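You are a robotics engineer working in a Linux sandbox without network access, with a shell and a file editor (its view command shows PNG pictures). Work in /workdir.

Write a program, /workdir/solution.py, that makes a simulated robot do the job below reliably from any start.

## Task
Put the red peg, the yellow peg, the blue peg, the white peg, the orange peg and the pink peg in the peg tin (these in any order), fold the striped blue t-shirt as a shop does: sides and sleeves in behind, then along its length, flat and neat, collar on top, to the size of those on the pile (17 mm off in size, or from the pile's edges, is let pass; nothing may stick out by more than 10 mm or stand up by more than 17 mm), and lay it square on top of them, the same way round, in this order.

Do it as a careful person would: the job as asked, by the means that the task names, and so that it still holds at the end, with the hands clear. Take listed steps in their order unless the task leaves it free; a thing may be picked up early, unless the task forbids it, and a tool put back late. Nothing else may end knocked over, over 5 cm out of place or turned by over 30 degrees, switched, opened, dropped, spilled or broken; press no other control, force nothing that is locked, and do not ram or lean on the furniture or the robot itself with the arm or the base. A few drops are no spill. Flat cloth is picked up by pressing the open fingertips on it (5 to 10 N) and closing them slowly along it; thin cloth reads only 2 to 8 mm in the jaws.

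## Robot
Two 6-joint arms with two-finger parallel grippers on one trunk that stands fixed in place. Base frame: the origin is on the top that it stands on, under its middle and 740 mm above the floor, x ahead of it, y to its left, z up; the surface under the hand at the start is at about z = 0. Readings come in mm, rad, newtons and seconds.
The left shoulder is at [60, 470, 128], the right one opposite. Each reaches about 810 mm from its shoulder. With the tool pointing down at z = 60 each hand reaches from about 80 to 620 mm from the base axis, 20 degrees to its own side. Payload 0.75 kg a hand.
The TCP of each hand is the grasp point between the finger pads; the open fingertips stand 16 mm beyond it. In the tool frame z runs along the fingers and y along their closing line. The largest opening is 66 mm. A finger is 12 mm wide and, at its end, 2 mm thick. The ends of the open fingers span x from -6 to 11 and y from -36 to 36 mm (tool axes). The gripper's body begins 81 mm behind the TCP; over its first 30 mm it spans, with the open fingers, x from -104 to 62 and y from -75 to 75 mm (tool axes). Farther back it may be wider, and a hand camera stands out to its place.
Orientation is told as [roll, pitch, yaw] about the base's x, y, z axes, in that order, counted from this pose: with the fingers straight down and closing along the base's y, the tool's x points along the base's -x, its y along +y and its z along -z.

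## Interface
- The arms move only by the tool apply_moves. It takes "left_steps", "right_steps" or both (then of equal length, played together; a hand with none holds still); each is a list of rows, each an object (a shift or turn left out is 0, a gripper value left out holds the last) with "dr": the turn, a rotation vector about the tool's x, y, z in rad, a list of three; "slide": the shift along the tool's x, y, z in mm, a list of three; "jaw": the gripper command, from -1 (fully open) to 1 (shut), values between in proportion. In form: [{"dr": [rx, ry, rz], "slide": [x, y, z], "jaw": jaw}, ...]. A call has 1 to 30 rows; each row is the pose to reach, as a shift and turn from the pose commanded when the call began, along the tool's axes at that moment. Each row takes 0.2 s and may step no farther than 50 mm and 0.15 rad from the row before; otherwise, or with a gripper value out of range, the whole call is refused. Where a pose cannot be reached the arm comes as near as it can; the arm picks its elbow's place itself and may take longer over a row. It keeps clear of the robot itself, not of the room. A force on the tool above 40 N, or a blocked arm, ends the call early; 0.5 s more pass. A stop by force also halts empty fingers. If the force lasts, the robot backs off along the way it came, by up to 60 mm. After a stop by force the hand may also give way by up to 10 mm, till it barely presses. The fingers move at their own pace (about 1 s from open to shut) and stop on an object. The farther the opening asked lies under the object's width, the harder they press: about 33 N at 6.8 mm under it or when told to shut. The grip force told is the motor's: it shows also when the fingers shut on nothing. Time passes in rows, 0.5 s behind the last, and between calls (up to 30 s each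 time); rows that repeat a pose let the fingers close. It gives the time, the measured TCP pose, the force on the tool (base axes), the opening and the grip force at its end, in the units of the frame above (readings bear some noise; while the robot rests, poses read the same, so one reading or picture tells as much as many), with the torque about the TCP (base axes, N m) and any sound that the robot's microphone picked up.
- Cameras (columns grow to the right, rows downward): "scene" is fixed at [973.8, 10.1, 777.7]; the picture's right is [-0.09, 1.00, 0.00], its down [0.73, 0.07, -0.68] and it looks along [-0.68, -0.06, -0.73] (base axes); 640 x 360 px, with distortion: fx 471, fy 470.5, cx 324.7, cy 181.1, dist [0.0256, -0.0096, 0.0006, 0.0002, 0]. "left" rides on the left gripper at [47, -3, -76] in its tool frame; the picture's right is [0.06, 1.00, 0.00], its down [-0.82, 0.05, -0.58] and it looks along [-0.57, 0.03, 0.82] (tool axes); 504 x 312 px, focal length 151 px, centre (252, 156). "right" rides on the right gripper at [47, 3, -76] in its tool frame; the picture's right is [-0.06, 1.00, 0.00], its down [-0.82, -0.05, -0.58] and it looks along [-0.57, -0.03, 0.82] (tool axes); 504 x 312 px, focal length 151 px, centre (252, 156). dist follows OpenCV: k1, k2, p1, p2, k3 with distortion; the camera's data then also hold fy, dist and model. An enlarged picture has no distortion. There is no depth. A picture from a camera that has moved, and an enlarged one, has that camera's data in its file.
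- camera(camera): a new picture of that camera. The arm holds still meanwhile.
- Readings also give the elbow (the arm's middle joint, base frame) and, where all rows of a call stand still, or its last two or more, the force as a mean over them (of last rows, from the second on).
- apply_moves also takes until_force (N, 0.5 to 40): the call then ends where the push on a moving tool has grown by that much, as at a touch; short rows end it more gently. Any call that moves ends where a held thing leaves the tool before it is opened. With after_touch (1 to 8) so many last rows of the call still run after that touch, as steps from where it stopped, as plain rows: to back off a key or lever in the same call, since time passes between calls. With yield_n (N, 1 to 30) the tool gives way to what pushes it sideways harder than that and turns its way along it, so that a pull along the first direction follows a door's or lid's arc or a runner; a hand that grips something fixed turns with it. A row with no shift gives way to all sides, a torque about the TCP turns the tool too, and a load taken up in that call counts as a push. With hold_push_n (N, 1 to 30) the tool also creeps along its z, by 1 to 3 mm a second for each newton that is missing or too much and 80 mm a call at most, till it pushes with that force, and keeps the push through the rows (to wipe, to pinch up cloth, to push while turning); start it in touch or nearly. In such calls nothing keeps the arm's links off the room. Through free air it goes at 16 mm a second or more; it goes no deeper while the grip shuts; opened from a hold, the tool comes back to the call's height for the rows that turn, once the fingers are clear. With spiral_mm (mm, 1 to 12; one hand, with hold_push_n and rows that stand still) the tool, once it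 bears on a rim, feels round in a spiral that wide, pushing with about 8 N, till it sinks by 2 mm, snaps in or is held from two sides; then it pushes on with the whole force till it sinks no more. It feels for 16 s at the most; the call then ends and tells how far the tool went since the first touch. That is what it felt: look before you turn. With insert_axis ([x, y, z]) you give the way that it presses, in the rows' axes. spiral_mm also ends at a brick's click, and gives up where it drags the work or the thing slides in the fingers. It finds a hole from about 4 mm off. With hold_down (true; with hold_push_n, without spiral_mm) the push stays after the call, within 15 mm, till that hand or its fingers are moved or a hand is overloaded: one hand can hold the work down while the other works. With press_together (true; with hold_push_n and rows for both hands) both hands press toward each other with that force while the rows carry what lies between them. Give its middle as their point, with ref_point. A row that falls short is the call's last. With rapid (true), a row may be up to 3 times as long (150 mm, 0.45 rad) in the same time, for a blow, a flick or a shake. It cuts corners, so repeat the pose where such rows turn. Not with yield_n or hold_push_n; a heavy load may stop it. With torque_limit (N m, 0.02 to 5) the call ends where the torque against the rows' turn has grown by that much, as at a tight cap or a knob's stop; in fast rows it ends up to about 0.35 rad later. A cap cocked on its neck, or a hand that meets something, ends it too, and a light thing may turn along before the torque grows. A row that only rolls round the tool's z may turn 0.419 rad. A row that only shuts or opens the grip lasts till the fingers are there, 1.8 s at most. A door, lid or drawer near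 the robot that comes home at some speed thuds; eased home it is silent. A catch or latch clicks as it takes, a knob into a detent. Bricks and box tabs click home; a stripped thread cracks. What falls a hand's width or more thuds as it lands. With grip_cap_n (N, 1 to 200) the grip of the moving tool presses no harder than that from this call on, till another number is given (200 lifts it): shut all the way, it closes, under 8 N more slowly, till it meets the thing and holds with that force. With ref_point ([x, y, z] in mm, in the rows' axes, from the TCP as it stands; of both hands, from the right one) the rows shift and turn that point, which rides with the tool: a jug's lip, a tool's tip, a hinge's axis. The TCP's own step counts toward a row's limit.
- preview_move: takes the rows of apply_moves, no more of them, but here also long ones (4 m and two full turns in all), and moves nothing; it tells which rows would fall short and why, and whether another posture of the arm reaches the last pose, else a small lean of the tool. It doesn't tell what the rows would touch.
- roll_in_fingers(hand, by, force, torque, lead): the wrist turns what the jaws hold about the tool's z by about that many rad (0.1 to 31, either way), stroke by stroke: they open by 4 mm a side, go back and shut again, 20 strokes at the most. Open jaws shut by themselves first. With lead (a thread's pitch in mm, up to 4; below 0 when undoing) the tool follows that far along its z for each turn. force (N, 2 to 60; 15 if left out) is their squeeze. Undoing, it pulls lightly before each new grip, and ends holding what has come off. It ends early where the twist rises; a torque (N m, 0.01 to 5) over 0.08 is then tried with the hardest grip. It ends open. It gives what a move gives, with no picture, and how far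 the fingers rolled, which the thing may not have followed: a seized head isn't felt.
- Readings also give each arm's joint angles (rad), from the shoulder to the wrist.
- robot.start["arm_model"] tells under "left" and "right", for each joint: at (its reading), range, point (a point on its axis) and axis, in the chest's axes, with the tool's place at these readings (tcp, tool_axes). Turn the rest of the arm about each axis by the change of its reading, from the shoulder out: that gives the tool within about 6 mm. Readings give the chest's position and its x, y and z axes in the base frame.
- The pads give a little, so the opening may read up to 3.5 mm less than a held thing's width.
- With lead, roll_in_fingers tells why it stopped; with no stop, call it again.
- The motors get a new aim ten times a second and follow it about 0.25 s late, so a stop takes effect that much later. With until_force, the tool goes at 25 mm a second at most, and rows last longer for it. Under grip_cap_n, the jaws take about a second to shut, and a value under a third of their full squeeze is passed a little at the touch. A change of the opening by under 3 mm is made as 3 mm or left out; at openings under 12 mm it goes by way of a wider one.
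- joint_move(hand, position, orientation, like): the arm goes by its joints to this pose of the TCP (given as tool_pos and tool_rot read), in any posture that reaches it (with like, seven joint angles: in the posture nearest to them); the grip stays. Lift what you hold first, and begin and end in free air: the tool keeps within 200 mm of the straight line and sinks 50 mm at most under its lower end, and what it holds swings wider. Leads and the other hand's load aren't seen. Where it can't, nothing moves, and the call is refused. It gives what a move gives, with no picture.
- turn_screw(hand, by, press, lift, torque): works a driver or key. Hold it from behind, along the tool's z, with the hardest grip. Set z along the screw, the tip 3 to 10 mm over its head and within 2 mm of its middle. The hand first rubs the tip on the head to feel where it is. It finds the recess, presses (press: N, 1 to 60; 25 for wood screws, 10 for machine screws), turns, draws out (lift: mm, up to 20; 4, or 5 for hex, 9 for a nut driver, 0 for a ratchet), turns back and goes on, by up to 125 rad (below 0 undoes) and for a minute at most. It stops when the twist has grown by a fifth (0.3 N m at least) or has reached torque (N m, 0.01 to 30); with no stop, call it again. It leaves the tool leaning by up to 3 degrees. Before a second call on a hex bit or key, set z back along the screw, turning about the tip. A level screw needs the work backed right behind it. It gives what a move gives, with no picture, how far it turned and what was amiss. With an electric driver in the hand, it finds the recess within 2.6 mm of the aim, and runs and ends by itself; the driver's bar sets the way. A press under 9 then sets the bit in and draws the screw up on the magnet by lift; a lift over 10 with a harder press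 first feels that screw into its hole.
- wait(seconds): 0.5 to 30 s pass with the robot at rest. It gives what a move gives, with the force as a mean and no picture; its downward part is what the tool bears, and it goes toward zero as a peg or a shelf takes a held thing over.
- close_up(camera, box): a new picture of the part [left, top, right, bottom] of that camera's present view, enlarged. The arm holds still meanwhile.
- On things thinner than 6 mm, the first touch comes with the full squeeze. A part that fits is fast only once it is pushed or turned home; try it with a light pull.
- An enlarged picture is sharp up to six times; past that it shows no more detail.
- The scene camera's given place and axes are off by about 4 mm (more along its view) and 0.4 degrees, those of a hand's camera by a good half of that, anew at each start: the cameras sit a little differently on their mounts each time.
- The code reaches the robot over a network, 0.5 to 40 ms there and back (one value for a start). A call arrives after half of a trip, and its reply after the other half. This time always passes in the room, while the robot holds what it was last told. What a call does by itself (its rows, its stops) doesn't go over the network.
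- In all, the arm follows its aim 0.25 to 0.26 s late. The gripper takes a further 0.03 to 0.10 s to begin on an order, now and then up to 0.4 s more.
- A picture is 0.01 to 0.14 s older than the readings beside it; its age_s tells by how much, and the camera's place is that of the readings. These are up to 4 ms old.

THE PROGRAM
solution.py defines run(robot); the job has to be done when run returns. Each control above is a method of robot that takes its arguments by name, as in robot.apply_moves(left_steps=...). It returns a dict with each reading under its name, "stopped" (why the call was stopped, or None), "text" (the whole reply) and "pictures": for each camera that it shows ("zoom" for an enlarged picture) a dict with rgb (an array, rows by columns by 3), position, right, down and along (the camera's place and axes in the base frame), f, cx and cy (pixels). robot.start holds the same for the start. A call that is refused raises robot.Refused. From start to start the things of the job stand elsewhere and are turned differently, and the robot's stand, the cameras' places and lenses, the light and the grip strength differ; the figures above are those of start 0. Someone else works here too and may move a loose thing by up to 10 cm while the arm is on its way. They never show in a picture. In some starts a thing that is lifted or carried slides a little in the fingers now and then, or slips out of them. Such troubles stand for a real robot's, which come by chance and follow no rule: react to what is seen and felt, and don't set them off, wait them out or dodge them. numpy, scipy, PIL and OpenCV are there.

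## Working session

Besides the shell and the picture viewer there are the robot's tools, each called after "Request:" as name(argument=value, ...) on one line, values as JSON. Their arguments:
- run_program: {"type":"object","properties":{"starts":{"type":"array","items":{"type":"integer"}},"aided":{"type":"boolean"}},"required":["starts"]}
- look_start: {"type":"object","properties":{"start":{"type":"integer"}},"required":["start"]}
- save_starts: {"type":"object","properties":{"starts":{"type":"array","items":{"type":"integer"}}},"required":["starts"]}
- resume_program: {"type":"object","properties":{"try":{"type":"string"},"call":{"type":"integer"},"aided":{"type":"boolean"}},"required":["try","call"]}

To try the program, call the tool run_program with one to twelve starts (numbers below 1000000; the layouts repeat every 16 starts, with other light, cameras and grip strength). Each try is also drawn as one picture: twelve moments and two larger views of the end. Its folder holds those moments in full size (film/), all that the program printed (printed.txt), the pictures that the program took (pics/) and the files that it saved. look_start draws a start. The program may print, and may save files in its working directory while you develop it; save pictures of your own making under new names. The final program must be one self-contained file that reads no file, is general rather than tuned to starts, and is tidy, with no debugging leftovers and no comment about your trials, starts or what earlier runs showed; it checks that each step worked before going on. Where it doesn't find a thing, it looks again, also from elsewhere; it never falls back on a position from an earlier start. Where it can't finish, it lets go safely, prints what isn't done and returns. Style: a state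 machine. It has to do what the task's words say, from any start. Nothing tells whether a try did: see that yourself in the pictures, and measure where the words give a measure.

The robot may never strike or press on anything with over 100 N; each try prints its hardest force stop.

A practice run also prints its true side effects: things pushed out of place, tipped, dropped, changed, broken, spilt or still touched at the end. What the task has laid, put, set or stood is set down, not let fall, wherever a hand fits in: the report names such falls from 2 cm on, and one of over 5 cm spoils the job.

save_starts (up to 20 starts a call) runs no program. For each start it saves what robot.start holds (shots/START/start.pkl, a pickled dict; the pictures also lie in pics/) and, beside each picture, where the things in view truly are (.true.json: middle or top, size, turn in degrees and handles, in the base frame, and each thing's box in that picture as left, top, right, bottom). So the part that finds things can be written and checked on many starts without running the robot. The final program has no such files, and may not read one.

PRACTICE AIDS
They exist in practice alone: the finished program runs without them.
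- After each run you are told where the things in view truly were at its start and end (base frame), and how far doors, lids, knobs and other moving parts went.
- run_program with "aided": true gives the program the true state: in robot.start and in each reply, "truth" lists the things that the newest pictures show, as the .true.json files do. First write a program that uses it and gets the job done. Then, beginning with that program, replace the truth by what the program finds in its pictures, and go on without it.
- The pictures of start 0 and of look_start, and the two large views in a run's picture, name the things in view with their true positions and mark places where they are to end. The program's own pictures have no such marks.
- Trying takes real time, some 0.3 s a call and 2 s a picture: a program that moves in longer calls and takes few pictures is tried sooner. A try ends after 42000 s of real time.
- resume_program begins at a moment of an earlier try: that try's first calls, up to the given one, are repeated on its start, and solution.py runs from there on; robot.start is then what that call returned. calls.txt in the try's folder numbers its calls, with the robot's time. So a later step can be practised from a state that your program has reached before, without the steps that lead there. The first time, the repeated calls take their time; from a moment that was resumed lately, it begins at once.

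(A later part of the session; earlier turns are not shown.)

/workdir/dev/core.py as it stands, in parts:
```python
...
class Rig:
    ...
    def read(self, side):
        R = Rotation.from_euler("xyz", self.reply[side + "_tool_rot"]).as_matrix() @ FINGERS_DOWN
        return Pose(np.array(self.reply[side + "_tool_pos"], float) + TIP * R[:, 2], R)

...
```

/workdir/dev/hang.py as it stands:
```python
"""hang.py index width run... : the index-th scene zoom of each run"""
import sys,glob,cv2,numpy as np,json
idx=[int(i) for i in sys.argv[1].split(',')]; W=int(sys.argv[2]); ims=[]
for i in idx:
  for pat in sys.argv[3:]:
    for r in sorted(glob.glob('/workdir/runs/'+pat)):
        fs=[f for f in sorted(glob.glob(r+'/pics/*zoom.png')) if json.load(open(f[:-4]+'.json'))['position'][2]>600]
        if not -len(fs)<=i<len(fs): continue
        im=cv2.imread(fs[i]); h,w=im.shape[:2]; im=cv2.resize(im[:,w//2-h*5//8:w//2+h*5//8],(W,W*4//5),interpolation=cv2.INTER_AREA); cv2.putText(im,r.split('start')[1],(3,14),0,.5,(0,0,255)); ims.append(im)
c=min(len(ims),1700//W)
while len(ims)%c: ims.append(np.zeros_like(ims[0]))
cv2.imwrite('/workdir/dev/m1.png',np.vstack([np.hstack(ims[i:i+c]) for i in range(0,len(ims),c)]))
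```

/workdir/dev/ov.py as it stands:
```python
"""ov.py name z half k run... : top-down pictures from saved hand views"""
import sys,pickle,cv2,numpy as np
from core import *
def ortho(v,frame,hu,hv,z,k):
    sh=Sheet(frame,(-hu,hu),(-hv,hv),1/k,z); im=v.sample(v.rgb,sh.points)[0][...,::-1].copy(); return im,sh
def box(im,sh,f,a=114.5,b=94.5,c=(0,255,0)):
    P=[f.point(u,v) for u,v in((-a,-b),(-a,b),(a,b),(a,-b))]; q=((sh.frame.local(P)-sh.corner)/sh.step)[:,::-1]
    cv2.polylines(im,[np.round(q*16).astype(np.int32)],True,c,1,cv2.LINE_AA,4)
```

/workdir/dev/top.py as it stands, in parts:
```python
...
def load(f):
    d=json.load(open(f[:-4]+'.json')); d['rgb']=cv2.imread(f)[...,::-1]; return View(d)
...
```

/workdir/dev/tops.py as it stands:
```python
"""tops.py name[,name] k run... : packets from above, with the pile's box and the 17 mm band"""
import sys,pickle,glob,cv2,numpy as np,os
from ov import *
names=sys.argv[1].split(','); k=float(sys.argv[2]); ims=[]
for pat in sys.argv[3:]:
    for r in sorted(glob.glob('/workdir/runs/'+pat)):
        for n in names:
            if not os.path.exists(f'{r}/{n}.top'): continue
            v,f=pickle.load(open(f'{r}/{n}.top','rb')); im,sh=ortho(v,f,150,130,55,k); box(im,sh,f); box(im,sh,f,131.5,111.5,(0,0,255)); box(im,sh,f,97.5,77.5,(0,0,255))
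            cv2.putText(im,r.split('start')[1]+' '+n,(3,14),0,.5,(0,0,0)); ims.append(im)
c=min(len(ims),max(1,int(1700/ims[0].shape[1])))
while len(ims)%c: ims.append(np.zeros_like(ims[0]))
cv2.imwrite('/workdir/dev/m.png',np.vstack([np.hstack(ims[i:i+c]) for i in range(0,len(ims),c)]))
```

Request:
run_program(starts=[0,1,2,3,4,5,6,7,9,13,15,11], aided=true)

```text
start 0: the program ran to its end; ended at 127 s after 76 calls; force stops 0; side effects: none; picture: runs/019_start0/film.png
truly, at the start (base frame, mm): peg middle [577.0, -238.0, 8.0], turned -145.0 degrees; tin top [216.0, -165.0, 4.0], turned 92.0 degrees; peg middle [515.0, -13.0, 8.0], turned -68.0 degrees; peg middle [398.0, -289.0, 8.0], turned 73.0 degrees; peg middle [399.0, -114.0, 8.0], turned 79.0 degrees; peg middle [506.0, -268.0, 8.0], turned -100.0 degrees; peg middle [341.0, -158.0, 8.0], turned 75.0 degrees; striped blue t-shirt middle [334.0, 200.0, 2.0], its own corners (two of the hem, then the upper outer ends) [[565.0, 33.0, 2.0], [566.0, 366.0, 2.0], [219.0, 452.0, 3.0], [219.0, -52.0, 3.0]], the middle of its top edge [131.0, 200.0, 2.0], 100% lying open; peg tin middle [216.0, -165.0, 25.0], turned 92.0 degrees
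truly, at the end (base frame, mm): peg middle [577.0, -238.0, 8.0], turned -145.0 degrees; tin top [216.0, -165.0, 4.0], turned 92.0 degrees; peg middle [563.0, 18.0, 8.0], turned 2.0 degrees; peg middle [398.0, -289.0, 8.0], turned 73.0 degrees; peg middle [399.0, -114.0, 8.0], turned 79.0 degrees; peg middle [506.0, -268.0, 8.0], turned -100.0 degrees; peg middle [341.0, -158.0, 8.0], turned 75.0 degrees; striped blue t-shirt middle [408.0, 583.0, 56.0], its own corners (two of the hem, then the upper outer ends) [[309.0, 529.0, 50.0], [340.0, 613.0, 52.0], [371.0, 590.0, 50.0], [326.0, 580.0, 46.0]], the middle of its top edge [298.0, 606.0, 43.0], 30% lying open; peg tin middle [216.0, -165.0, 25.0], turned 92.0 degrees; folded cream t-shirt middle [406.0, 587.0, 31.0], turned 84.0 degrees; folded red t-shirt middle [400.0, 589.0, 10.0], turned 84.0 degrees
check_packet: the shirt reaches [6.0, -4.0, 14.0, 12.0] mm beyond the pile's edges
check_packet: the shirt reaches [6.0, -4.0, 14.0, 12.0] mm beyond the pile's edges
Not done: lay the folded shirt square on the pile

start 1: the program ran to its end; ended at 126 s after 73 calls; force stops 0; side effects: none; picture: runs/019_start1/film.png
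truly, at the start (base frame, mm): peg middle [572.0, -274.0, 8.0], turned -136.0 degrees; tin top [210.0, -227.0, 4.0], turned 117.0 degrees; peg middle [491.0, -62.0, 8.0], turned -113.0 degrees; peg middle [496.0, -305.0, 8.0], turned 96.0 degrees; peg middle [402.0, -191.0, 8.0], turned 99.0 degrees; peg middle [364.0, -312.0, 8.0], turned -119.0 degrees; peg middle [467.0, -206.0, 8.0], turned 84.0 degrees; striped blue t-shirt middle [313.0, 146.0, 2.0], its own corners (two of the hem, then the upper outer ends) [[542.0, -24.0, 2.0], [547.0, 309.0, 2.0], [202.0, 400.0, 3.0], [195.0, -105.0, 3.0]], the middle of its top edge [110.0, 149.0, 2.0], 100% lying open; peg tin middle [210.0, -227.0, 25.0], turned 117.0 degrees
truly, at the end (base frame, mm): peg middle [572.0, -274.0, 8.0], turned -136.0 degrees; tin top [210.0, -227.0, 4.0], turned 117.0 degrees; peg middle [487.0, -92.0, 8.0], turned -120.0 degrees; peg middle [496.0, -305.0, 8.0], turned 96.0 degrees; peg middle [402.0, -191.0, 8.0], turned 99.0 degrees; peg middle [364.0, -312.0, 8.0], turned -119.0 degrees; peg middle [467.0, -206.0, 8.0], turned 84.0 degrees; striped blue t-shirt middle [324.0, 594.0, 57.0], its own corners (two of the hem, then the upper outer ends) [[258.0, 513.0, 46.0], [250.0, 572.0, 51.0], [289.0, 556.0, 52.0], [265.0, 625.0, 72.0]], the middle of its top edge [226.0, 539.0, 43.0], 28% lying open; peg tin middle [210.0, -227.0, 25.0], turned 117.0 degrees; folded cream t-shirt middle [318.0, 588.0, 31.0], turned 117.0 degrees; folded red t-shirt middle [318.0, 586.0, 10.0], turned 116.0 degrees
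Done.

start 2: the program ran to its end; ended at 155 s after 82 calls; force stops 0; side effects: none; picture: runs/019_start2/film.png
truly, at the start (base frame, mm): peg middle [560.0, -265.0, 8.0], turned 81.0 degrees; tin top [279.0, -174.0, 4.0], turned 126.0 degrees; peg middle [465.0, -18.0, 8.0], turned -86.0 degrees; peg middle [567.0, -147.0, 8.0], turned 63.0 degrees; peg middle [502.0, -179.0, 8.0], turned 75.0 degrees; peg middle [431.0, -256.0, 8.0], turned -88.0 degrees; peg middle [439.0, -115.0, 8.0], turned 91.0 degrees; striped blue t-shirt middle [334.0, 200.0, 2.0], its own corners (two of the hem, then the upper outer ends) [[565.0, 33.0, 2.0], [566.0, 366.0, 2.0], [219.0, 452.0, 3.0], [219.0, -52.0, 3.0]], the middle of its top edge [131.0, 200.0, 2.0], 100% lying open; peg tin middle [279.0, -174.0, 25.0], turned 126.0 degrees
truly, at the end (base frame, mm): peg middle [560.0, -265.0, 8.0], turned 81.0 degrees; tin top [285.0, -179.0, 4.0], turned 121.0 degrees; peg middle [435.0, -52.0, 8.0], turned -62.0 degrees; peg middle [567.0, -147.0, 8.0], turned 63.0 degrees; peg middle [502.0, -179.0, 8.0], turned 75.0 degrees; peg middle [431.0, -256.0, 8.0], turned -88.0 degrees; peg middle [438.0, -115.0, 8.0], turned 92.0 degrees; striped blue t-shirt middle [410.0, 604.0, 54.0], its own corners (two of the hem, then the upper outer ends) [[325.0, 521.0, 47.0], [314.0, 595.0, 52.0], [364.0, 573.0, 47.0], [353.0, 648.0, 63.0]], the middle of its top edge [303.0, 576.0, 44.0], 27% lying open; peg tin middle [285.0, -179.0, 25.0], turned 121.0 degrees; folded cream t-shirt middle [403.0, 599.0, 31.0], turned 108.0 degrees; folded red t-shirt middle [401.0, 592.0, 10.0], turned 108.0 degrees
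Done.

start 3: the program ran to its end; ended at 161 s after 88 calls; force stops 0; side effects: none; picture: runs/019_start3/film.png
truly, at the start (base frame, mm): peg middle [566.0, -247.0, 8.0], turned -76.0 degrees; tin top [292.0, -224.0, 4.0], turned 122.0 degrees; peg middle [570.0, -87.0, 8.0], turned -101.0 degrees; peg middle [511.0, -267.0, 8.0], turned 86.0 degrees; peg middle [516.0, -79.0, 8.0], turned 103.0 degrees; peg middle [426.0, -243.0, 8.0], turned -91.0 degrees; peg middle [427.0, -23.0, 8.0], turned 80.0 degrees; striped blue t-shirt middle [334.0, 200.0, 2.0], its own corners (two of the hem, then the upper outer ends) [[565.0, 33.0, 2.0], [566.0, 366.0, 2.0], [219.0, 452.0, 3.0], [219.0, -52.0, 3.0]], the middle of its top edge [131.0, 200.0, 2.0], 100% lying open; peg tin middle [292.0, -224.0, 25.0], turned 122.0 degrees
truly, at the end (base frame, mm): peg middle [566.0, -247.0, 8.0], turned -76.0 degrees; tin top [292.0, -224.0, 4.0], turned 122.0 degrees; peg middle [570.0, -87.0, 8.0], turned -101.0 degrees; peg middle [511.0, -267.0, 8.0], turned 86.0 degrees; peg middle [519.0, -103.0, 8.0], turned 106.0 degrees; peg middle [426.0, -243.0, 8.0], turned -91.0 degrees; peg middle [403.0, -52.0, 8.0], turned 100.0 degrees; striped blue t-shirt middle [394.0, 641.0, 57.0], its own corners (two of the hem, then the upper outer ends) [[333.0, 556.0, 52.0], [322.0, 608.0, 59.0], [366.0, 628.0, 56.0], [331.0, 661.0, 71.0]], the middle of its top edge [299.0, 602.0, 44.0], 27% lying open; peg tin middle [292.0, -224.0, 25.0], turned 122.0 degrees; folded cream t-shirt middle [382.0, 630.0, 31.0], turned 120.0 degrees; folded red t-shirt middle [377.0, 629.0, 10.0], turned 119.0 degrees
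Done.

start 4: the program ran to its end; ended at 129 s after 78 calls; force stops 0; side effects: none; picture: runs/019_start4/film.png
truly, at the start (base frame, mm): peg middle [558.0, -262.0, 8.0], turned 71.0 degrees; tin top [201.0, -198.0, 4.0], turned 83.0 degrees; peg middle [564.0, -126.0, 8.0], turned -116.0 degrees; peg middle [385.0, -116.0, 8.0], turned 99.0 degrees; peg middle [525.0, -28.0, 8.0], turned 93.0 degrees; peg middle [412.0, -292.0, 8.0], turned -109.0 degrees; peg middle [460.0, -41.0, 8.0], turned 93.0 degrees; striped blue t-shirt middle [334.0, 200.0, 2.0], its own corners (two of the hem, then the upper outer ends) [[565.0, 33.0, 2.0], [566.0, 366.0, 2.0], [219.0, 452.0, 3.0], [219.0, -52.0, 3.0]], the middle of its top edge [131.0, 200.0, 2.0], 100% lying open; peg tin middle [201.0, -198.0, 25.0], turned 83.0 degrees
truly, at the end (base frame, mm): peg middle [558.0, -262.0, 8.0], turned 71.0 degrees; tin top [201.0, -198.0, 4.0], turned 83.0 degrees; peg middle [564.0, -126.0, 8.0], turned -116.0 degrees; peg middle [385.0, -116.0, 8.0], turned 99.0 degrees; peg middle [525.0, -30.0, 8.0], turned 93.0 degrees; peg middle [412.0, -292.0, 8.0], turned -109.0 degrees; peg middle [454.0, -64.0, 8.0], turned 102.0 degrees; striped blue t-shirt middle [381.0, 619.0, 55.0], its own corners (two of the hem, then the upper outer ends) [[311.0, 523.0, 46.0], [273.0, 656.0, 53.0], [328.0, 642.0, 48.0], [305.0, 622.0, 60.0]], the middle of its top edge [273.0, 612.0, 44.0], 29% lying open; peg tin middle [201.0, -198.0, 25.0], turned 83.0 degrees; folded cream t-shirt middle [372.0, 622.0, 31.0], turned 100.0 degrees; folded red t-shirt middle [368.0, 611.0, 10.0], turned 100.0 degrees
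check_packet: the shirt reaches [-2.0, -2.0, 18.0, -0.0] mm beyond the pile's edges
check_packet: the shirt reaches [-4.0, -4.0, 18.0, -2.0] mm beyond the pile's edges
Not done: lay the folded shirt square on the pile

start 5: the program ran to its end; ended at 97 s after 69 calls; force stops 0; side effects: wl pile was pushed out of place; picture: runs/019_start5/film.png
truly, at the start (base frame, mm): peg middle [620.0, -318.0, 8.0], turned 88.0 degrees; tin top [282.0, -254.0, 4.0], turned 125.0 degrees; peg middle [591.0, -67.0, 8.0], turned -79.0 degrees; peg middle [612.0, -221.0, 8.0], turned 79.0 degrees; peg middle [546.0, -176.0, 8.0], turned 90.0 degrees; peg middle [430.0, -209.0, 8.0], turned -89.0 degrees; peg middle [462.0, -67.0, 8.0], turned 143.0 degrees; striped blue t-shirt middle [384.0, 150.0, 2.0], its own corners (two of the hem, then the upper outer ends) [[615.0, -17.0, 2.0], [616.0, 316.0, 2.0], [269.0, 402.0, 3.0], [269.0, -102.0, 3.0]], the middle of its top edge [181.0, 150.0, 2.0], 100% lying open; peg tin middle [282.0, -254.0, 25.0], turned 125.0 degrees
truly, at the end (base frame, mm): peg middle [620.0, -318.0, 8.0], turned 88.0 degrees; tin top [282.0, -254.0, 4.0], turned 125.0 degrees; peg middle [591.0, -67.0, 8.0], turned -79.0 degrees; peg middle [612.0, -221.0, 8.0], turned 79.0 degrees; peg middle [546.0, -176.0, 8.0], turned 90.0 degrees; peg middle [430.0, -209.0, 8.0], turned -89.0 degrees; peg middle [462.0, -70.0, 8.0], turned 146.0 degrees; striped blue t-shirt middle [280.0, 244.0, 56.0], its own corners (two of the hem, then the upper outer ends) [[186.0, 198.0, 51.0], [176.0, 267.0, 51.0], [232.0, 223.0, 55.0], [232.0, 296.0, 63.0]], the middle of its top edge [169.0, 246.0, 45.0], 27% lying open; folded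 cream t-shirt middle [274.0, 242.0, 31.0], turned 94.0 degrees; folded red t-shirt middle [261.0, 232.0, 10.0], turned 93.0 degrees; peg tin middle [282.0, -254.0, 25.0], turned 125.0 degrees
return_pile: a hand fell short of its goal
return_pile: a hand fell short of its goal
return_pile: a hand fell short of its goal
Not done: put the pile back in its place

start 6: the program ran to its end; ended at 105 s after 72 calls; force stops 0; side effects: wl pile was pushed out of place; picture: runs/019_start6/film.png
truly, at the start (base frame, mm): peg middle [584.0, -322.0, 8.0], turned 90.0 degrees; tin top [319.0, -237.0, 4.0], turned 55.0 degrees; peg middle [568.0, -114.0, 8.0], turned -102.0 degrees; peg middle [532.0, -327.0, 8.0], turned 81.0 degrees; peg middle [515.0, -145.0, 8.0], turned 99.0 degrees; peg middle [479.0, -284.0, 8.0], turned -86.0 degrees; peg middle [383.0, -66.0, 8.0], turned 110.0 degrees; striped blue t-shirt middle [338.0, 144.0, 2.0], its own corners (two of the hem, then the upper outer ends) [[566.0, -27.0, 2.0], [573.0, 306.0, 2.0], [228.0, 398.0, 3.0], [218.0, -106.0, 3.0]], the middle of its top edge [135.0, 148.0, 2.0], 100% lying open; peg tin middle [319.0, -237.0, 25.0], turned 55.0 degrees
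truly, at the end (base frame, mm): peg middle [584.0, -322.0, 8.0], turned 90.0 degrees; tin top [319.0, -237.0, 4.0], turned 55.0 degrees; peg middle [568.0, -114.0, 8.0], turned -102.0 degrees; peg middle [532.0, -327.0, 8.0], turned 81.0 degrees; peg middle [515.0, -145.0, 8.0], turned 99.0 degrees; peg middle [479.0, -284.0, 8.0], turned -86.0 degrees; peg middle [384.0, -79.0, 8.0], turned 114.0 degrees; striped blue t-shirt middle [287.0, 242.0, 57.0], its own corners (two of the hem, then the upper outer ends) [[206.0, 207.0, 43.0], [185.0, 249.0, 52.0], [238.0, 219.0, 49.0], [259.0, 312.0, 60.0]], the middle of its top edge [171.0, 254.0, 49.0], 27% lying open; folded cream t-shirt middle [277.0, 239.0, 31.0], turned 91.0 degrees; folded red t-shirt middle [264.0, 235.0, 10.0], turned 91.0 degrees; peg tin middle [319.0, -237.0, 25.0], turned 55.0 degrees
return_pile: a hand fell short of its goal
return_pile: a hand fell short of its goal
return_pile: a hand fell short of its goal
Not done: put the pile back in its place

start 7: the program ran to its end; ended at 155 s after 93 calls; force stops 0; side effects: none; picture: runs/019_start7/film.png
truly, at the start (base frame, mm): peg middle [627.0, -329.0, 8.0], turned 77.0 degrees; tin top [334.0, -294.0, 4.0], turned 100.0 degrees; peg middle [604.0, -167.0, 8.0], turned -83.0 degrees; peg middle [576.0, -376.0, 8.0], turned 84.0 degrees; peg middle [456.0, -167.0, 8.0], turned 93.0 degrees; peg middle [525.0, -332.0, 8.0], turned 97.0 degrees; peg middle [512.0, -174.0, 8.0], turned 109.0 degrees; striped blue t-shirt middle [384.0, 100.0, 2.0], its own corners (two of the hem, then the upper outer ends) [[615.0, -67.0, 2.0], [616.0, 266.0, 2.0], [269.0, 352.0, 3.0], [269.0, -152.0, 3.0]], the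 middle of its top edge [181.0, 100.0, 2.0], 100% lying open; peg tin middle [334.0, -294.0, 25.0], turned 100.0 degrees
truly, at the end (base frame, mm): peg middle [627.0, -329.0, 8.0], turned 77.0 degrees; tin top [334.0, -294.0, 4.0], turned 100.0 degrees; peg middle [604.0, -167.0, 8.0], turned -83.0 degrees; peg middle [576.0, -376.0, 8.0], turned 84.0 degrees; peg middle [456.0, -167.0, 8.0], turned 93.0 degrees; peg middle [525.0, -332.0, 8.0], turned 97.0 degrees; peg middle [512.0, -174.0, 8.0], turned 109.0 degrees; striped blue t-shirt middle [492.0, 475.0, 54.0], its own corners (two of the hem, then the upper outer ends) [[379.0, 400.0, 50.0], [376.0, 507.0, 53.0], [449.0, 435.0, 48.0], [436.0, 495.0, 59.0]], the middle of its top edge [391.0, 469.0, 49.0], 28% lying open; peg tin middle [334.0, -294.0, 25.0], turned 100.0 degrees; folded cream t-shirt middle [487.0, 477.0, 31.0], turned 96.0 degrees; folded red t-shirt middle [480.0, 467.0, 10.0], turned 95.0 degrees
check_packet: the shirt reaches [-0.0, -2.0, 10.0, 10.0] mm beyond the pile's edges
check_packet: the shirt reaches [0.0, -2.0, 10.0, 10.0] mm beyond the pile's edges
return_pile: a hand fell short of its goal
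Not done: lay the folded shirt square on the pile

start 9: the program ran to its end; ended at 141 s after 81 calls; force stops 0; side effects: none; picture: runs/019_start9/film.png
truly, at the start (base frame, mm): peg middle [638.0, -274.0, 8.0], turned 95.0 degrees; tin top [250.0, -209.0, 4.0], turned 102.0 degrees; peg middle [586.0, -67.0, 8.0], turned -85.0 degrees; peg middle [581.0, -333.0, 8.0], turned 106.0 degrees; peg middle [572.0, -211.0, 8.0], turned 106.0 degrees; peg middle [397.0, -257.0, 8.0], turned -74.0 degrees; peg middle [428.0, -152.0, 8.0], turned 81.0 degrees; striped blue t-shirt middle [367.0, 137.0, 2.0], its own corners (two of the hem, then the upper outer ends) [[598.0, -26.0, 7.0], [598.0, 304.0, 2.0], [252.0, 389.0, 2.0], [253.0, -116.0, 3.0]], the middle of its top edge [164.0, 137.0, 2.0], 100% lying open; peg tin middle [250.0, -209.0, 25.0], turned 102.0 degrees
truly, at the end (base frame, mm): peg middle [638.0, -274.0, 8.0], turned 95.0 degrees; tin top [250.0, -209.0, 4.0], turned 102.0 degrees; peg middle [586.0, -67.0, 8.0], turned -85.0 degrees; peg middle [581.0, -333.0, 8.0], turned 106.0 degrees; peg middle [572.0, -211.0, 8.0], turned 106.0 degrees; peg middle [397.0, -257.0, 8.0], turned -74.0 degrees; peg middle [428.0, -152.0, 8.0], turned 81.0 degrees; striped blue t-shirt middle [430.0, 572.0, 57.0], its own corners (two of the hem, then the upper outer ends) [[387.0, 507.0, 56.0], [323.0, 554.0, 48.0], [391.0, 541.0, 52.0], [361.0, 600.0, 66.0]], the middle of its top edge [336.0, 511.0, 43.0], 28% lying open; peg tin middle [250.0, -209.0, 25.0], turned 102.0 degrees; folded cream t-shirt middle [427.0, 564.0, 31.0], turned 128.0 degrees; folded red t-shirt middle [425.0, 560.0, 10.0], turned 127.0 degrees
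Done.

start 13: the program ran to its end; ended at 131 s after 75 calls; force stops 0; side effects: none; picture: runs/019_start13/film.png
truly, at the start (base frame, mm): peg middle [611.0, -312.0, 8.0], turned 79.0 degrees; tin top [357.0, -237.0, 4.0], turned 78.0 degrees; peg middle [536.0, -67.0, 8.0], turned -113.0 degrees; peg middle [562.0, -327.0, 8.0], turned 84.0 degrees; peg middle [624.0, -85.0, 8.0], turned 70.0 degrees; peg middle [571.0, -206.0, 8.0], turned -116.0 degrees; peg middle [485.0, -77.0, 8.0], turned 92.0 degrees; striped blue t-shirt middle [407.0, 142.0, 2.0], its own corners (two of the hem, then the upper outer ends) [[642.0, -20.0, 2.0], [635.0, 313.0, 2.0], [288.0, 392.0, 2.0], [297.0, -113.0, 3.0]], the middle of its top edge [204.0, 138.0, 2.0], 100% lying open; peg tin middle [357.0, -237.0, 25.0], turned 78.0 degrees
truly, at the end (base frame, mm): peg middle [611.0, -312.0, 8.0], turned 79.0 degrees; tin top [357.0, -237.0, 4.0], turned 78.0 degrees; peg middle [539.0, -69.0, 8.0], turned -119.0 degrees; peg middle [562.0, -327.0, 8.0], turned 84.0 degrees; peg middle [624.0, -85.0, 8.0], turned 70.0 degrees; peg middle [571.0, -206.0, 8.0], turned -116.0 degrees; peg middle [485.0, -86.0, 8.0], turned 92.0 degrees; striped blue t-shirt middle [432.0, 579.0, 58.0], its own corners (two of the hem, then the upper outer ends) [[351.0, 523.0, 47.0], [356.0, 571.0, 51.0], [391.0, 547.0, 52.0], [372.0, 623.0, 66.0]], the middle of its top edge [329.0, 545.0, 43.0], 26% lying open; peg tin middle [357.0, -237.0, 25.0], turned 78.0 degrees; folded cream t-shirt middle [425.0, 572.0, 31.0], turned 110.0 degrees; folded red t-shirt middle [420.0, 565.0, 10.0], turned 108.0 degrees
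Done.

start 15: the program ran to its end; ended at 102 s after 72 calls; force stops 0; side effects: wl pile was pushed out of place; picture: runs/019_start15/film.png
truly, at the start (base frame, mm): peg middle [569.0, -291.0, 8.0], turned 51.0 degrees; tin top [174.0, -209.0, 4.0], turned 83.0 degrees; peg middle [570.0, -152.0, 8.0], turned -90.0 degrees; peg middle [395.0, -225.0, 8.0], turned 74.0 degrees; peg middle [516.0, -72.0, 8.0], turned 88.0 degrees; peg middle [406.0, -329.0, 8.0], turned -52.0 degrees; peg middle [465.0, -195.0, 8.0], turned 98.0 degrees; striped blue t-shirt middle [334.0, 150.0, 2.0], its own corners (two of the hem, then the upper outer ends) [[565.0, -17.0, 2.0], [566.0, 316.0, 2.0], [219.0, 402.0, 3.0], [219.0, -102.0, 3.0]], the middle of its top edge [131.0, 150.0, 2.0], 100% lying open; peg tin middle [174.0, -209.0, 25.0], turned 83.0 degrees
truly, at the end (base frame, mm): peg middle [569.0, -291.0, 8.0], turned 51.0 degrees; tin top [174.0, -209.0, 4.0], turned 83.0 degrees; peg middle [570.0, -152.0, 8.0], turned -90.0 degrees; peg middle [395.0, -225.0, 8.0], turned 74.0 degrees; peg middle [518.0, -96.0, 8.0], turned 86.0 degrees; peg middle [406.0, -329.0, 8.0], turned -52.0 degrees; peg middle [465.0, -195.0, 8.0], turned 98.0 degrees; striped blue t-shirt middle [292.0, 242.0, 55.0], its own corners (two of the hem, then the upper outer ends) [[186.0, 201.0, 53.0], [196.0, 256.0, 52.0], [230.0, 243.0, 57.0], [256.0, 299.0, 70.0]], the middle of its top edge [181.0, 231.0, 49.0], 27% lying open; folded cream t-shirt middle [285.0, 237.0, 31.0], turned 94.0 degrees; folded red t-shirt middle [274.0, 233.0, 10.0], turned 94.0 degrees; peg tin middle [174.0, -209.0, 25.0], turned 83.0 degrees
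return_pile: a hand fell short of its goal
return_pile: a hand fell short of its goal
return_pile: a hand fell short of its goal
Not done: put the pile back in its place

start 11: the program ran to its end; ended at 105 s after 76 calls; force stops 0; side effects: wl pile was pushed out of place; picture: runs/019_start11/film.png
truly, at the start (base frame, mm): peg middle [548.0, -251.0, 8.0], turned -93.0 degrees; tin top [293.0, -233.0, 4.0], turned 61.0 degrees; peg middle [555.0, -116.0, 8.0], turned -101.0 degrees; peg middle [501.0, -251.0, 8.0], turned 81.0 degrees; peg middle [507.0, -151.0, 8.0], turned 97.0 degrees; peg middle [450.0, -288.0, 8.0], turned -87.0 degrees; peg middle [392.0, -59.0, 8.0], turned 69.0 degrees; striped blue t-shirt middle [334.0, 200.0, 2.0], its own corners (two of the hem, then the upper outer ends) [[565.0, 33.0, 2.0], [565.0, 366.0, 2.0], [219.0, 452.0, 3.0], [219.0, -52.0, 3.0]], the middle of its top edge [131.0, 200.0, 2.0], 100% lying open; peg tin middle [293.0, -233.0, 25.0], turned 61.0 degrees
truly, at the end (base frame, mm): peg middle [548.0, -251.0, 8.0], turned -93.0 degrees; tin top [293.0, -233.0, 4.0], turned 61.0 degrees; peg middle [555.0, -116.0, 8.0], turned -101.0 degrees; peg middle [501.0, -251.0, 8.0], turned 81.0 degrees; peg middle [507.0, -151.0, 8.0], turned 97.0 degrees; peg middle [450.0, -288.0, 8.0], turned -87.0 degrees; peg middle [389.0, -77.0, 8.0], turned 65.0 degrees; striped blue t-shirt middle [290.0, 244.0, 55.0], its own corners (two of the hem, then the upper outer ends) [[216.0, 206.0, 67.0], [192.0, 287.0, 52.0], [250.0, 206.0, 52.0], [224.0, 259.0, 63.0]], the middle of its top edge [190.0, 249.0, 51.0], 28% lying open; folded cream t-shirt middle [278.0, 242.0, 31.0], turned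 89.0 degrees; folded red t-shirt middle [267.0, 240.0, 10.0], turned 89.0 degrees; peg tin middle [293.0, -233.0, 25.0], turned 61.0 degrees
check_packet: the shirt reaches [-8.0, 0.0, 10.0, 12.0] mm beyond the pile's edges
check_packet: the shirt reaches [-8.0, 0.0, 10.0, 12.0] mm beyond the pile's edges
return_pile: a hand fell short of its goal
return_pile: a hand fell short of its goal
return_pile: a hand fell short of its goal
Not done: lay the folded shirt square on the pile; put the pile back in its place
```

```bash
cd /workdir/runs; for s in 0 4 9 1 5 13 2 6 15 3 7 11; do echo == $s; grep -E " R |measure_strip|measure_packet" 019_start$s/log.txt | awk '!/measure_packet/||!n++' | cut -c1-200 | sed -E '/R (hang|touch|mid)/s/ cor .*//'; done; cd ../dev; python3 tops.py packet 1.25 019_start{0,4,9,1,5,13,2,6,15,3,7,11}
```

```text
== 0
    measure_strip (555,33,-2) 425.0 176.5
  R strip top 30.0 own [[-11, -43, 2], [-12, 12, 2], [-352, -72, 1], [-348, 65, 9]] neck [-437, -11, 2] cor [[-9, 82], [-434, 80], [-433, -84], [-16, -92]]
  R hang top 295.0 own [[-150, -64, 71], [-147, 16, 88], [-143, 1, 122], [-176, -11, 101]] neck [-188, 2, 76]
  R touch top 258.0 own [[-105, -66, 43], [-105, 13, 52], [-105, -1, 86], [-137, -13, 64]] neck [-144, 0, 38]
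  R mid top 172.0 own [[-107, -72, 39], [-103, 15, 44], [-86, 1, 52], [-130, -23, 26]] neck [-124, 1, 5]
    measure_packet [ 6.5 -3.5 13.5 12.5]
  R packet top 80.0 own [[-94, -66, 50], [-71, 21, 52], [-38, 0, 50], [-82, -13, 46]] neck [-111, 10, 43] cor [[102, 80], [-102, 101], [-98, -112], [91, -92]]
== 4
    measure_strip (560,40,0) 411.0 177.0
  R strip top 40.0 own [[-16, -41, 8], [0, 35, 2], [-330, -75, 1], [-341, 62, 5]] neck [-425, -3, 2] cor [[-10, -87], [-4, 94], [-424, 78], [-423, -86]]
  R hang top 297.0 own [[-152, -69, 78], [-147, 48, 74], [-147, 29, 141], [-173, 25, 127]] neck [-193, 16, 89]
  R touch top 262.0 own [[-112, -72, 42], [-111, 45, 41], [-114, 28, 105], [-137, 22, 89]] neck [-152, 16, 51]
  R mid top 175.0 own [[-107, -77, 19], [-115, 56, 30], [-81, 33, 52], [-114, 20, 49]] neck [-122, 18, 14]
    measure_packet [-2.5 -2.5 17.5 -0.5]
  R packet top 77.0 own [[-76, -86, 46], [-87, 51, 53], [-36, 27, 48], [-62, 12, 61]] neck [-96, 8, 44] cor [[107, -89], [109, 83], [-93, 88], [-80, -118]]
== 9
    measure_strip (550,43,-0) 420.5 170.0
  R strip top 24.0 own [[-5, -19, 7], [-4, 12, 2], [-350, -70, 1], [-347, 68, 6]] neck [-432, -1, 2] cor [[-7, -80], [-4, 83], [-426, 86], [-425, -77]]
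  R hang top 296.0 own [[-111, -23, 83], [-129, 34, 75], [-123, 0, 126], [-158, 65, 155]] neck [-157, 9, 77]
  R touch top 260.0 own [[-101, -23, 45], [-107, 30, 43], [-102, 0, 88], [-136, 63, 119]] neck [-142, 8, 41]
  R mid top 174.0 own [[-101, -24, 43], [-108, 35, 43], [-76, 1, 47], [-88, 68, 66]] neck [-129, 14, 5]
    measure_packet [ 2.5 -3.5 -3.5  8.5]
  R packet top 78.0 own [[-65, -19, 57], [-86, 56, 48], [-42, 4, 53], [-28, 69, 66]] neck [-101, 16, 43] cor [[104, -79], [109, 82], [-96, 103], [-101, -76]]
== 1
    measure_strip (550,31,-2) 427.0 176.0
  R strip top 21.0 own [[-8, -23, 2], [-19, 10, 1], [-352, -68, 1], [-355, 67, 10]] neck [-442, -6, 2] cor [[-14, -80], [-13, 87], [-437, 81], [-433, -83]]
  R hang top 294.0 own [[-180, -23, 77], [-168, 17, 86], [-166, -8, 124], [-200, 60, 164]] neck [-222, -8, 84]
  R touch top 254.0 own [[-130, -30, 42], [-89, 16, 44], [-91, -10, 82], [-125, 59, 119]] neck [-138, -8, 40]
  R mid top 172.0 own [[-134, -35, 22], [-91, 19, 44], [-82, -7, 52], [-107, 59, 73]] neck [-132, 1, 2]
    measure_packet [-0.5 -1.5  2.5  8.5]
  R packet top 79.0 own [[-96, -36, 47], [-75, 20, 51], [-50, -13, 52], [-38, 60, 72]] neck [-111, 2, 43] cor [[88, 92], [-89, 107], [-108, -85], [87, -86]]
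== 5
    measure_strip (546,44,-0) 421.0 172.0
  R strip top 24.0 own [[-5, -29, 2], [-8, 11, 2], [-351, -74, 1], [-344, 65, 6]] neck [-436, -7, 2] cor [[-10, -86], [-8, 82], [-431, 80], [-431, -86]]
  R hang top 298.0 own [[-167, -33, 75], [-175, 17, 77], [-155, -19, 130], [-189, 58, 154]] neck [-201, 13, 82]
  R touch top 256.0 own [[-124, -35, 41], [-129, 22, 42], [-89, -19, 89], [-120, 53, 111]] neck [-130, 9, 41]
  R mid top 175.0 own [[-129, -38, 23], [-128, 36, 36], [-71, -15, 50], [-89, 51, 64]] neck [-137, 10, 9]
    measure_packet [-0.5 -3.5 -1.5 10.5]
  R packet top 77.0 own [[-94, -40, 51], [-99, 30, 51], [-46, -18, 55], [-41, 55, 63]] neck [-107, 9, 45] cor [[97, -81], [95, 84], [-97, 99], [-105, -88]]
== 13
    measure_strip (550,36,-2) 421.0 166.0
  R strip top 22.0 own [[-6, -21, 2], [-11, 5, 1], [-350, -78, 1], [-346, 62, 6]] neck [-435, -13, 2] cor [[-11, -83], [-8, 73], [-432, 77], [-428, -88]]
  R hang top 296.0 own [[-157, -25, 78], [-171, 4, 88], [-160, -19, 122], [-194, 48, 157]] neck [-192, -20, 86]
  R touch top 256.0 own [[-101, -25, 46], [-88, 0, 47], [-85, -24, 82], [-117, 45, 113]] neck [-112, -25, 45]
  R mid top 175.0 own [[-101, -32, 47], [-84, 3, 43], [-68, -24, 53], [-90, 44, 53]] neck [-125, -24, 11]
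    measure_packet [-1.5 -2.5 -7.5  8.5]
  R packet top 81.0 own [[-90, -27, 47], [-69, 17, 52], [-44, -18, 52], [-36, 61, 66]] neck [-101, 2, 43] cor [[103, 76], [-93, 97], [-106, -84], [96, -86]]
== 2
    measure_strip (554,41,0) 418.5 171.0
  R strip top 31.0 own [[-13, -46, 2], [-13, 16, 2], [-341, -76, 1], [-344, 63, 6]] neck [-432, 0, 2] cor [[-15, -90], [-17, 82], [-432, 77], [-427, -85]]
  R hang top 297.0 own [[-188, -35, 75], [-168, 22, 86], [-155, -3, 128], [-195, 63, 158]] neck [-202, 8, 85]
  R touch top 230.0 own [[-137, -49, 18], [-138, 15, 30], [-105, -16, 65], [-129, 58, 94]] neck [-140, 1, 23]
  R mid top 160.0 own [[-138, -49, 11], [-135, 16, 28], [-100, -15, 50], [-100, 58, 64]] neck [-143, 4, 12]
    measure_packet [ 1.5 -0.5 -5.5  4.5]
  R packet top 78.0 own [[-100, -52, 47], [-87, 22, 53], [-46, -15, 47], [-33, 60, 63]] neck [-102, 6, 46] cor [[93, -90], [102, 83], [-96, 95], [-92, -95]]
== 6
    measure_strip (550,49,1) 421.0 171.0
  R strip top 27.0 own [[-8, -39, 2], [-10, 12, 2], [-353, -75, 1], [-343, 69, 6]] neck [-439, -1, 2] cor [[-15, -89], [-10, 83], [-437, 79], [-434, -78]]
  R hang top 301.0 own [[-156, -28, 91], [-171, 15, 79], [-168, -15, 133], [-192, 77, 181]] neck [-207, 31, 84]
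  R touch top 232.0 own [[-130, -28, 34], [-145, 16, 26], [-111, -19, 68], [-117, 75, 112]] neck [-150, 26, 21]
  R mid top 162.0 own [[-132, -29, 34], [-151, 23, 34], [-106, -17, 51], [-79, 76, 65]] neck [-163, 31, 21]
    measure_packet [ 2.5 -0.5 -0.5  6.5]
  R packet top 79.0 own [[-80, -30, 43], [-99, 13, 52], [-47, -19, 49], [-23, 73, 60]] neck [-113, 18, 49] cor [[90, -88], [97, 82], [-106, 96], [-111, -70]]
== 15
    measure_strip (550,41,-1) 423.0 173.0
  R strip top 22.0 own [[-4, -34, 2], [-11, 14, 1], [-345, -74, 1], [-345, 66, 7]] neck [-438, -5, 2] cor [[-10, -91], [-10, 83], [-438, 72], [-431, -82]]
  R hang top 297.0 own [[-158, -19, 75], [-164, 22, 89], [-143, 1, 122], [-188, 61, 168]] neck [-188, 3, 84]
  R touch top 229.0 own [[-147, -23, 20], [-141, 25, 30], [-120, 10, 57], [-131, 64, 105]] neck [-150, 3, 23]
  R mid top 160.0 own [[-152, -22, 18], [-140, 26, 31], [-114, 13, 56], [-95, 65, 70]] neck [-148, 3, 13]
    measure_packet [ 1.5  0.5 -5.5  3.5]
  R packet top 76.0 own [[-105, -28, 53], [-91, 26, 52], [-58, 10, 57], [-27, 64, 70]] neck [-108, 2, 49] cor [[97, -84], [102, 90], [-102, 92], [-104, -86]]
== 3
    measure_strip (554,45,1) 418.0 175.0
  R strip top 33.0 own [[-13, -46, 2], [-7, 12, 2], [-346, -76, 1], [-343, 62, 8]] neck [-434, -4, 2] cor [[-17, -93], [-7, 81], [-434, 77], [-427, -82]]
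  R hang top 301.0 own [[-167, -46, 84], [-154, 8, 84], [-157, 1, 136], [-190, 43, 165]] neck [-205, 7, 96]
  R touch top 261.0 own [[-96, -43, 44], [-79, 7, 46], [-81, 1, 97], [-112, 43, 123]] neck [-121, 6, 54]
  R mid top 180.0 own [[-94, -44, 43], [-79, 7, 46], [-46, -2, 64], [-86, 40, 64]] neck [-124, 8, 11]
    measure_packet [-12.5   3.5  -0.5   8.5]
  R packet top 79.0 own [[-83, -42, 53], [-66, 7, 60], [-18, 2, 55], [-30, 48, 72]] neck [-86, 14, 43] cor [[107, 82], [-86, 101], [-94, -82], [97, -90]]
== 7
    measure_strip (544,41,-0) 419.0 175.0
  R strip top 23.0 own [[-1, -30, 2], [-5, 14, 2], [-348, -74, 1], [-344, 67, 5]] neck [-432, -3, 2] cor [[-5, -87], [-4, 84], [-427, 85], [-426, -79]]
  R hang top 298.0 own [[-165, -50, 60], [-173, 49, 75], [-171, -29, 143], [-185, 35, 147]] neck [-195, 10, 100]
  R touch top 256.0 own [[-129, -54, 28], [-124, 50, 39], [-102, -32, 102], [-111, 32, 103]] neck [-119, 9, 58]
  R mid top 173.0 own [[-139, -60, 30], [-121, 53, 37], [-73, -33, 51], [-91, 24, 52]] neck [-130, 0, 22]
    measure_packet [-0.5 -2.5 10.5  9.5]
  R packet top 75.0 own [[-116, -62, 51], [-106, 44, 53], [-43, -37, 48], [-47, 26, 59]] neck [-95, 6, 49] cor [[104, 80], [-83, 99], [-108, -91], [95, -92]]
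== 11
    measure_strip (549,40,-1) 421.0 172.0
  R strip top 26.0 own [[-6, -53, 2], [-8, 41, 2], [-343, -70, 1], [-345, 67, 5]] neck [-434, -3, 2] cor [[-11, -99], [-16, 99], [-429, 84], [-427, -87]]
  R hang top 301.0 own [[-173, -25, 80], [-188, 40, 87], [-167, -41, 161], [-189, 26, 140]] neck [-197, 11, 101]
  R touch top 259.0 own [[-112, -30, 45], [-113, 33, 44], [-95, -43, 120], [-119, 22, 97]] neck [-127, 8, 60]
  R mid top 176.0 own [[-106, -35, 47], [-105, 37, 47], [-47, -29, 57], [-89, 14, 46]] neck [-124, 7, 14]
    measure_packet [-7.5  0.5  9.5 11.5]
  R packet top 81.0 own [[-64, -34, 67], [-88, 46, 52], [-30, -34, 52], [-56, 19, 63]] neck [-90, 8, 51] cor [[103, 86], [-82, 107], [-76, -98], [104, -85]]
```

View /workdir/dev/m.png

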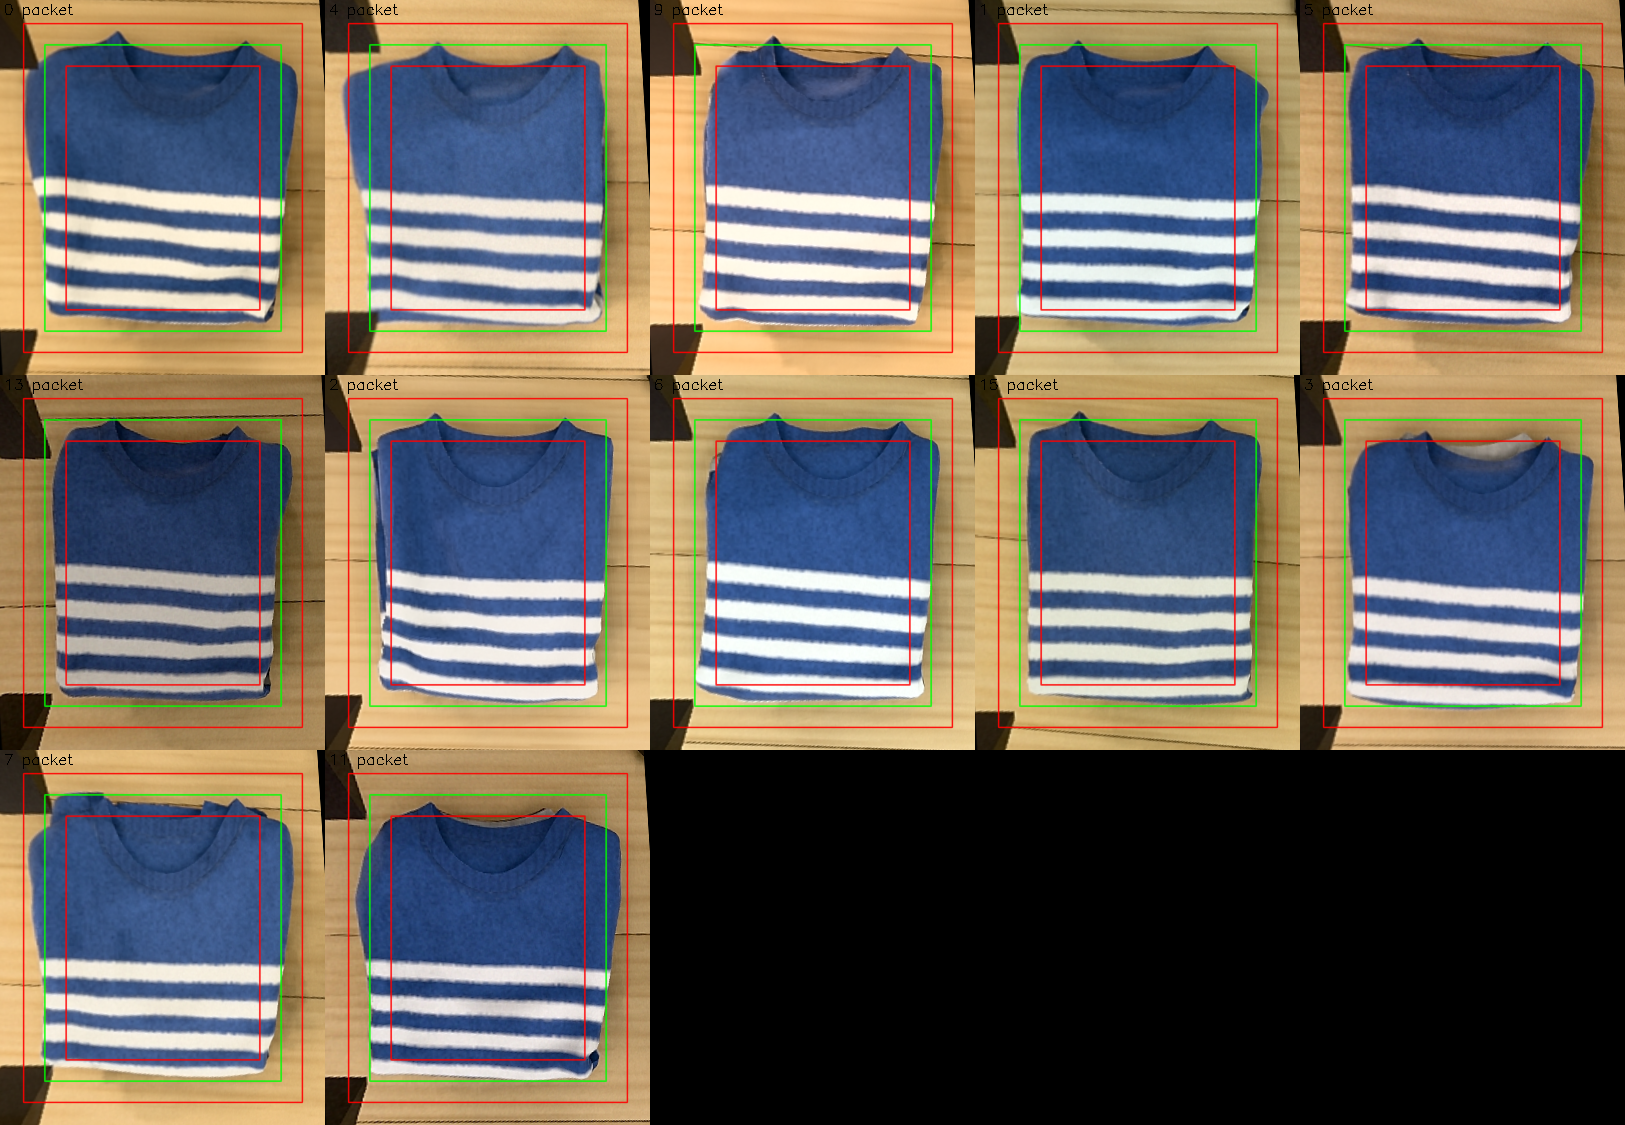

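```bash
cd /workdir/runs; for s in 0 4 7 11 9 1 5 13 2 6 15 3; do echo -n "$s: "; grep -E "shut" 019_start$s/log.txt | tail -2 | sed -E 's/.* ([lr]) p=(\[[^]]*\]) e=(\[[^]]*\]).*w=/\1 \2 \3 w=/' | tr '\n' ' '; grep -E "foll" 019_start$s/log.txt | head -2 | sed -E 's/.*w=/w=/' | tr '\n' ' '; echo; done; cd ../dev; python3 hang.py 1 280 019_start{0,4,7,11,9,1,5,13,2,6,15,3}; python3 - <<'E'
import re,pickle,cv2,numpy as np
from core import *
ims=[]
for s in (0,4,7,11,9,1,5,13,2,6,15,3):
    r=f'/workdir/runs/019_start{s}'; i=int(re.search(r'R hang.*\n   view (\d+)',open(r+'/log.txt').read()).group(1))
    im=pickle.load(open(f'{r}/v{i:03d}.view','rb'))[0].rgb[::-1,::-1,::-1][60:,112:392].copy(); cv2.putText(im,str(s),(3,14),0,.5,(0,0,255)); ims.append(im)
cv2.imwrite('m.png',np.vstack([cv2.imread('m1.png'),np.hstack(ims[:6]),np.hstack(ims[6:])]))
E
```

```text
0: l [338.7  95.    6.6] [ 0.2 -2.3  0.6] w=6.3 r [340.  -21.1   8.8] [ 4.6 -1.9  2.8] w=4.0 
4: l [341.7  97.4   6. ] [-0.4 -0.5  0. ] w=6.2 r [343.2 -21.1   3.1] [ 1.2 -2.1 -2.9] w=6.7 
7: l [318.4  99.4   6.2] [ 0.4 -0.7  0.2] w=6.5 r [317.  -13.5   7.9] [-0.1  1.4  1.9] w=7.0 
11: l [322.8  98.1   5.3] [-1.5 -0.7 -0.7] w=7.0 r [323.1 -13.9   6.5] [ 0.3 -0.7  0.5] w=7.0 
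9: l [331.   95.7   7.7] [-1.4 -2.5  1.7] w=4.8 r [334.  -11.1   6.8] [1.7 0.7 0.8] w=6.8 
1: l [333.5  95.7   7. ] [-0.8 -2.3  1. ] w=6.2 r [330.9 -15.8   9.7] [1.1 2.2 3.7] w=7.4 
5: l [327.8  99.9   7.9] [-0.6 -1.7  1.9] w=6.0 r [328.9  -9.2   8.8] [1.1 1.3 2.8] w=6.2 
13: l [334.2  92.3  10.2] [ 0.3 -2.5  4.2] w=6.3 r [331.5 -10.    9.6] [0.4 1.2 3.6] w=5.9 
2: l [335.7  94.3   8.7] [ 0.3 -1.3  2.7] w=6.7 r [339.9 -17.3   8.4] [ 4.2 -1.8  2.4] w=4.2 
6: l [329.6  99.5   6.2] [-1.1 -0.8  0.2] w=7.0 r [333.7  -9.2   8.7] [0.9 1.5 2.7] w=7.0 
15: l [332.2 100.2   5.7] [-0.9 -1.3 -0.3] w=6.8 r [332.9  -7.2  11.9] [1.9 4.3 5.9] w=6.2 
3: l [325.6  95.7   7.3] [-0.8 -2.3  1.3] w=5.7 r [332.7 -17.7   9.4] [ 3.8 -0.7  3.4] w=6.9 
```

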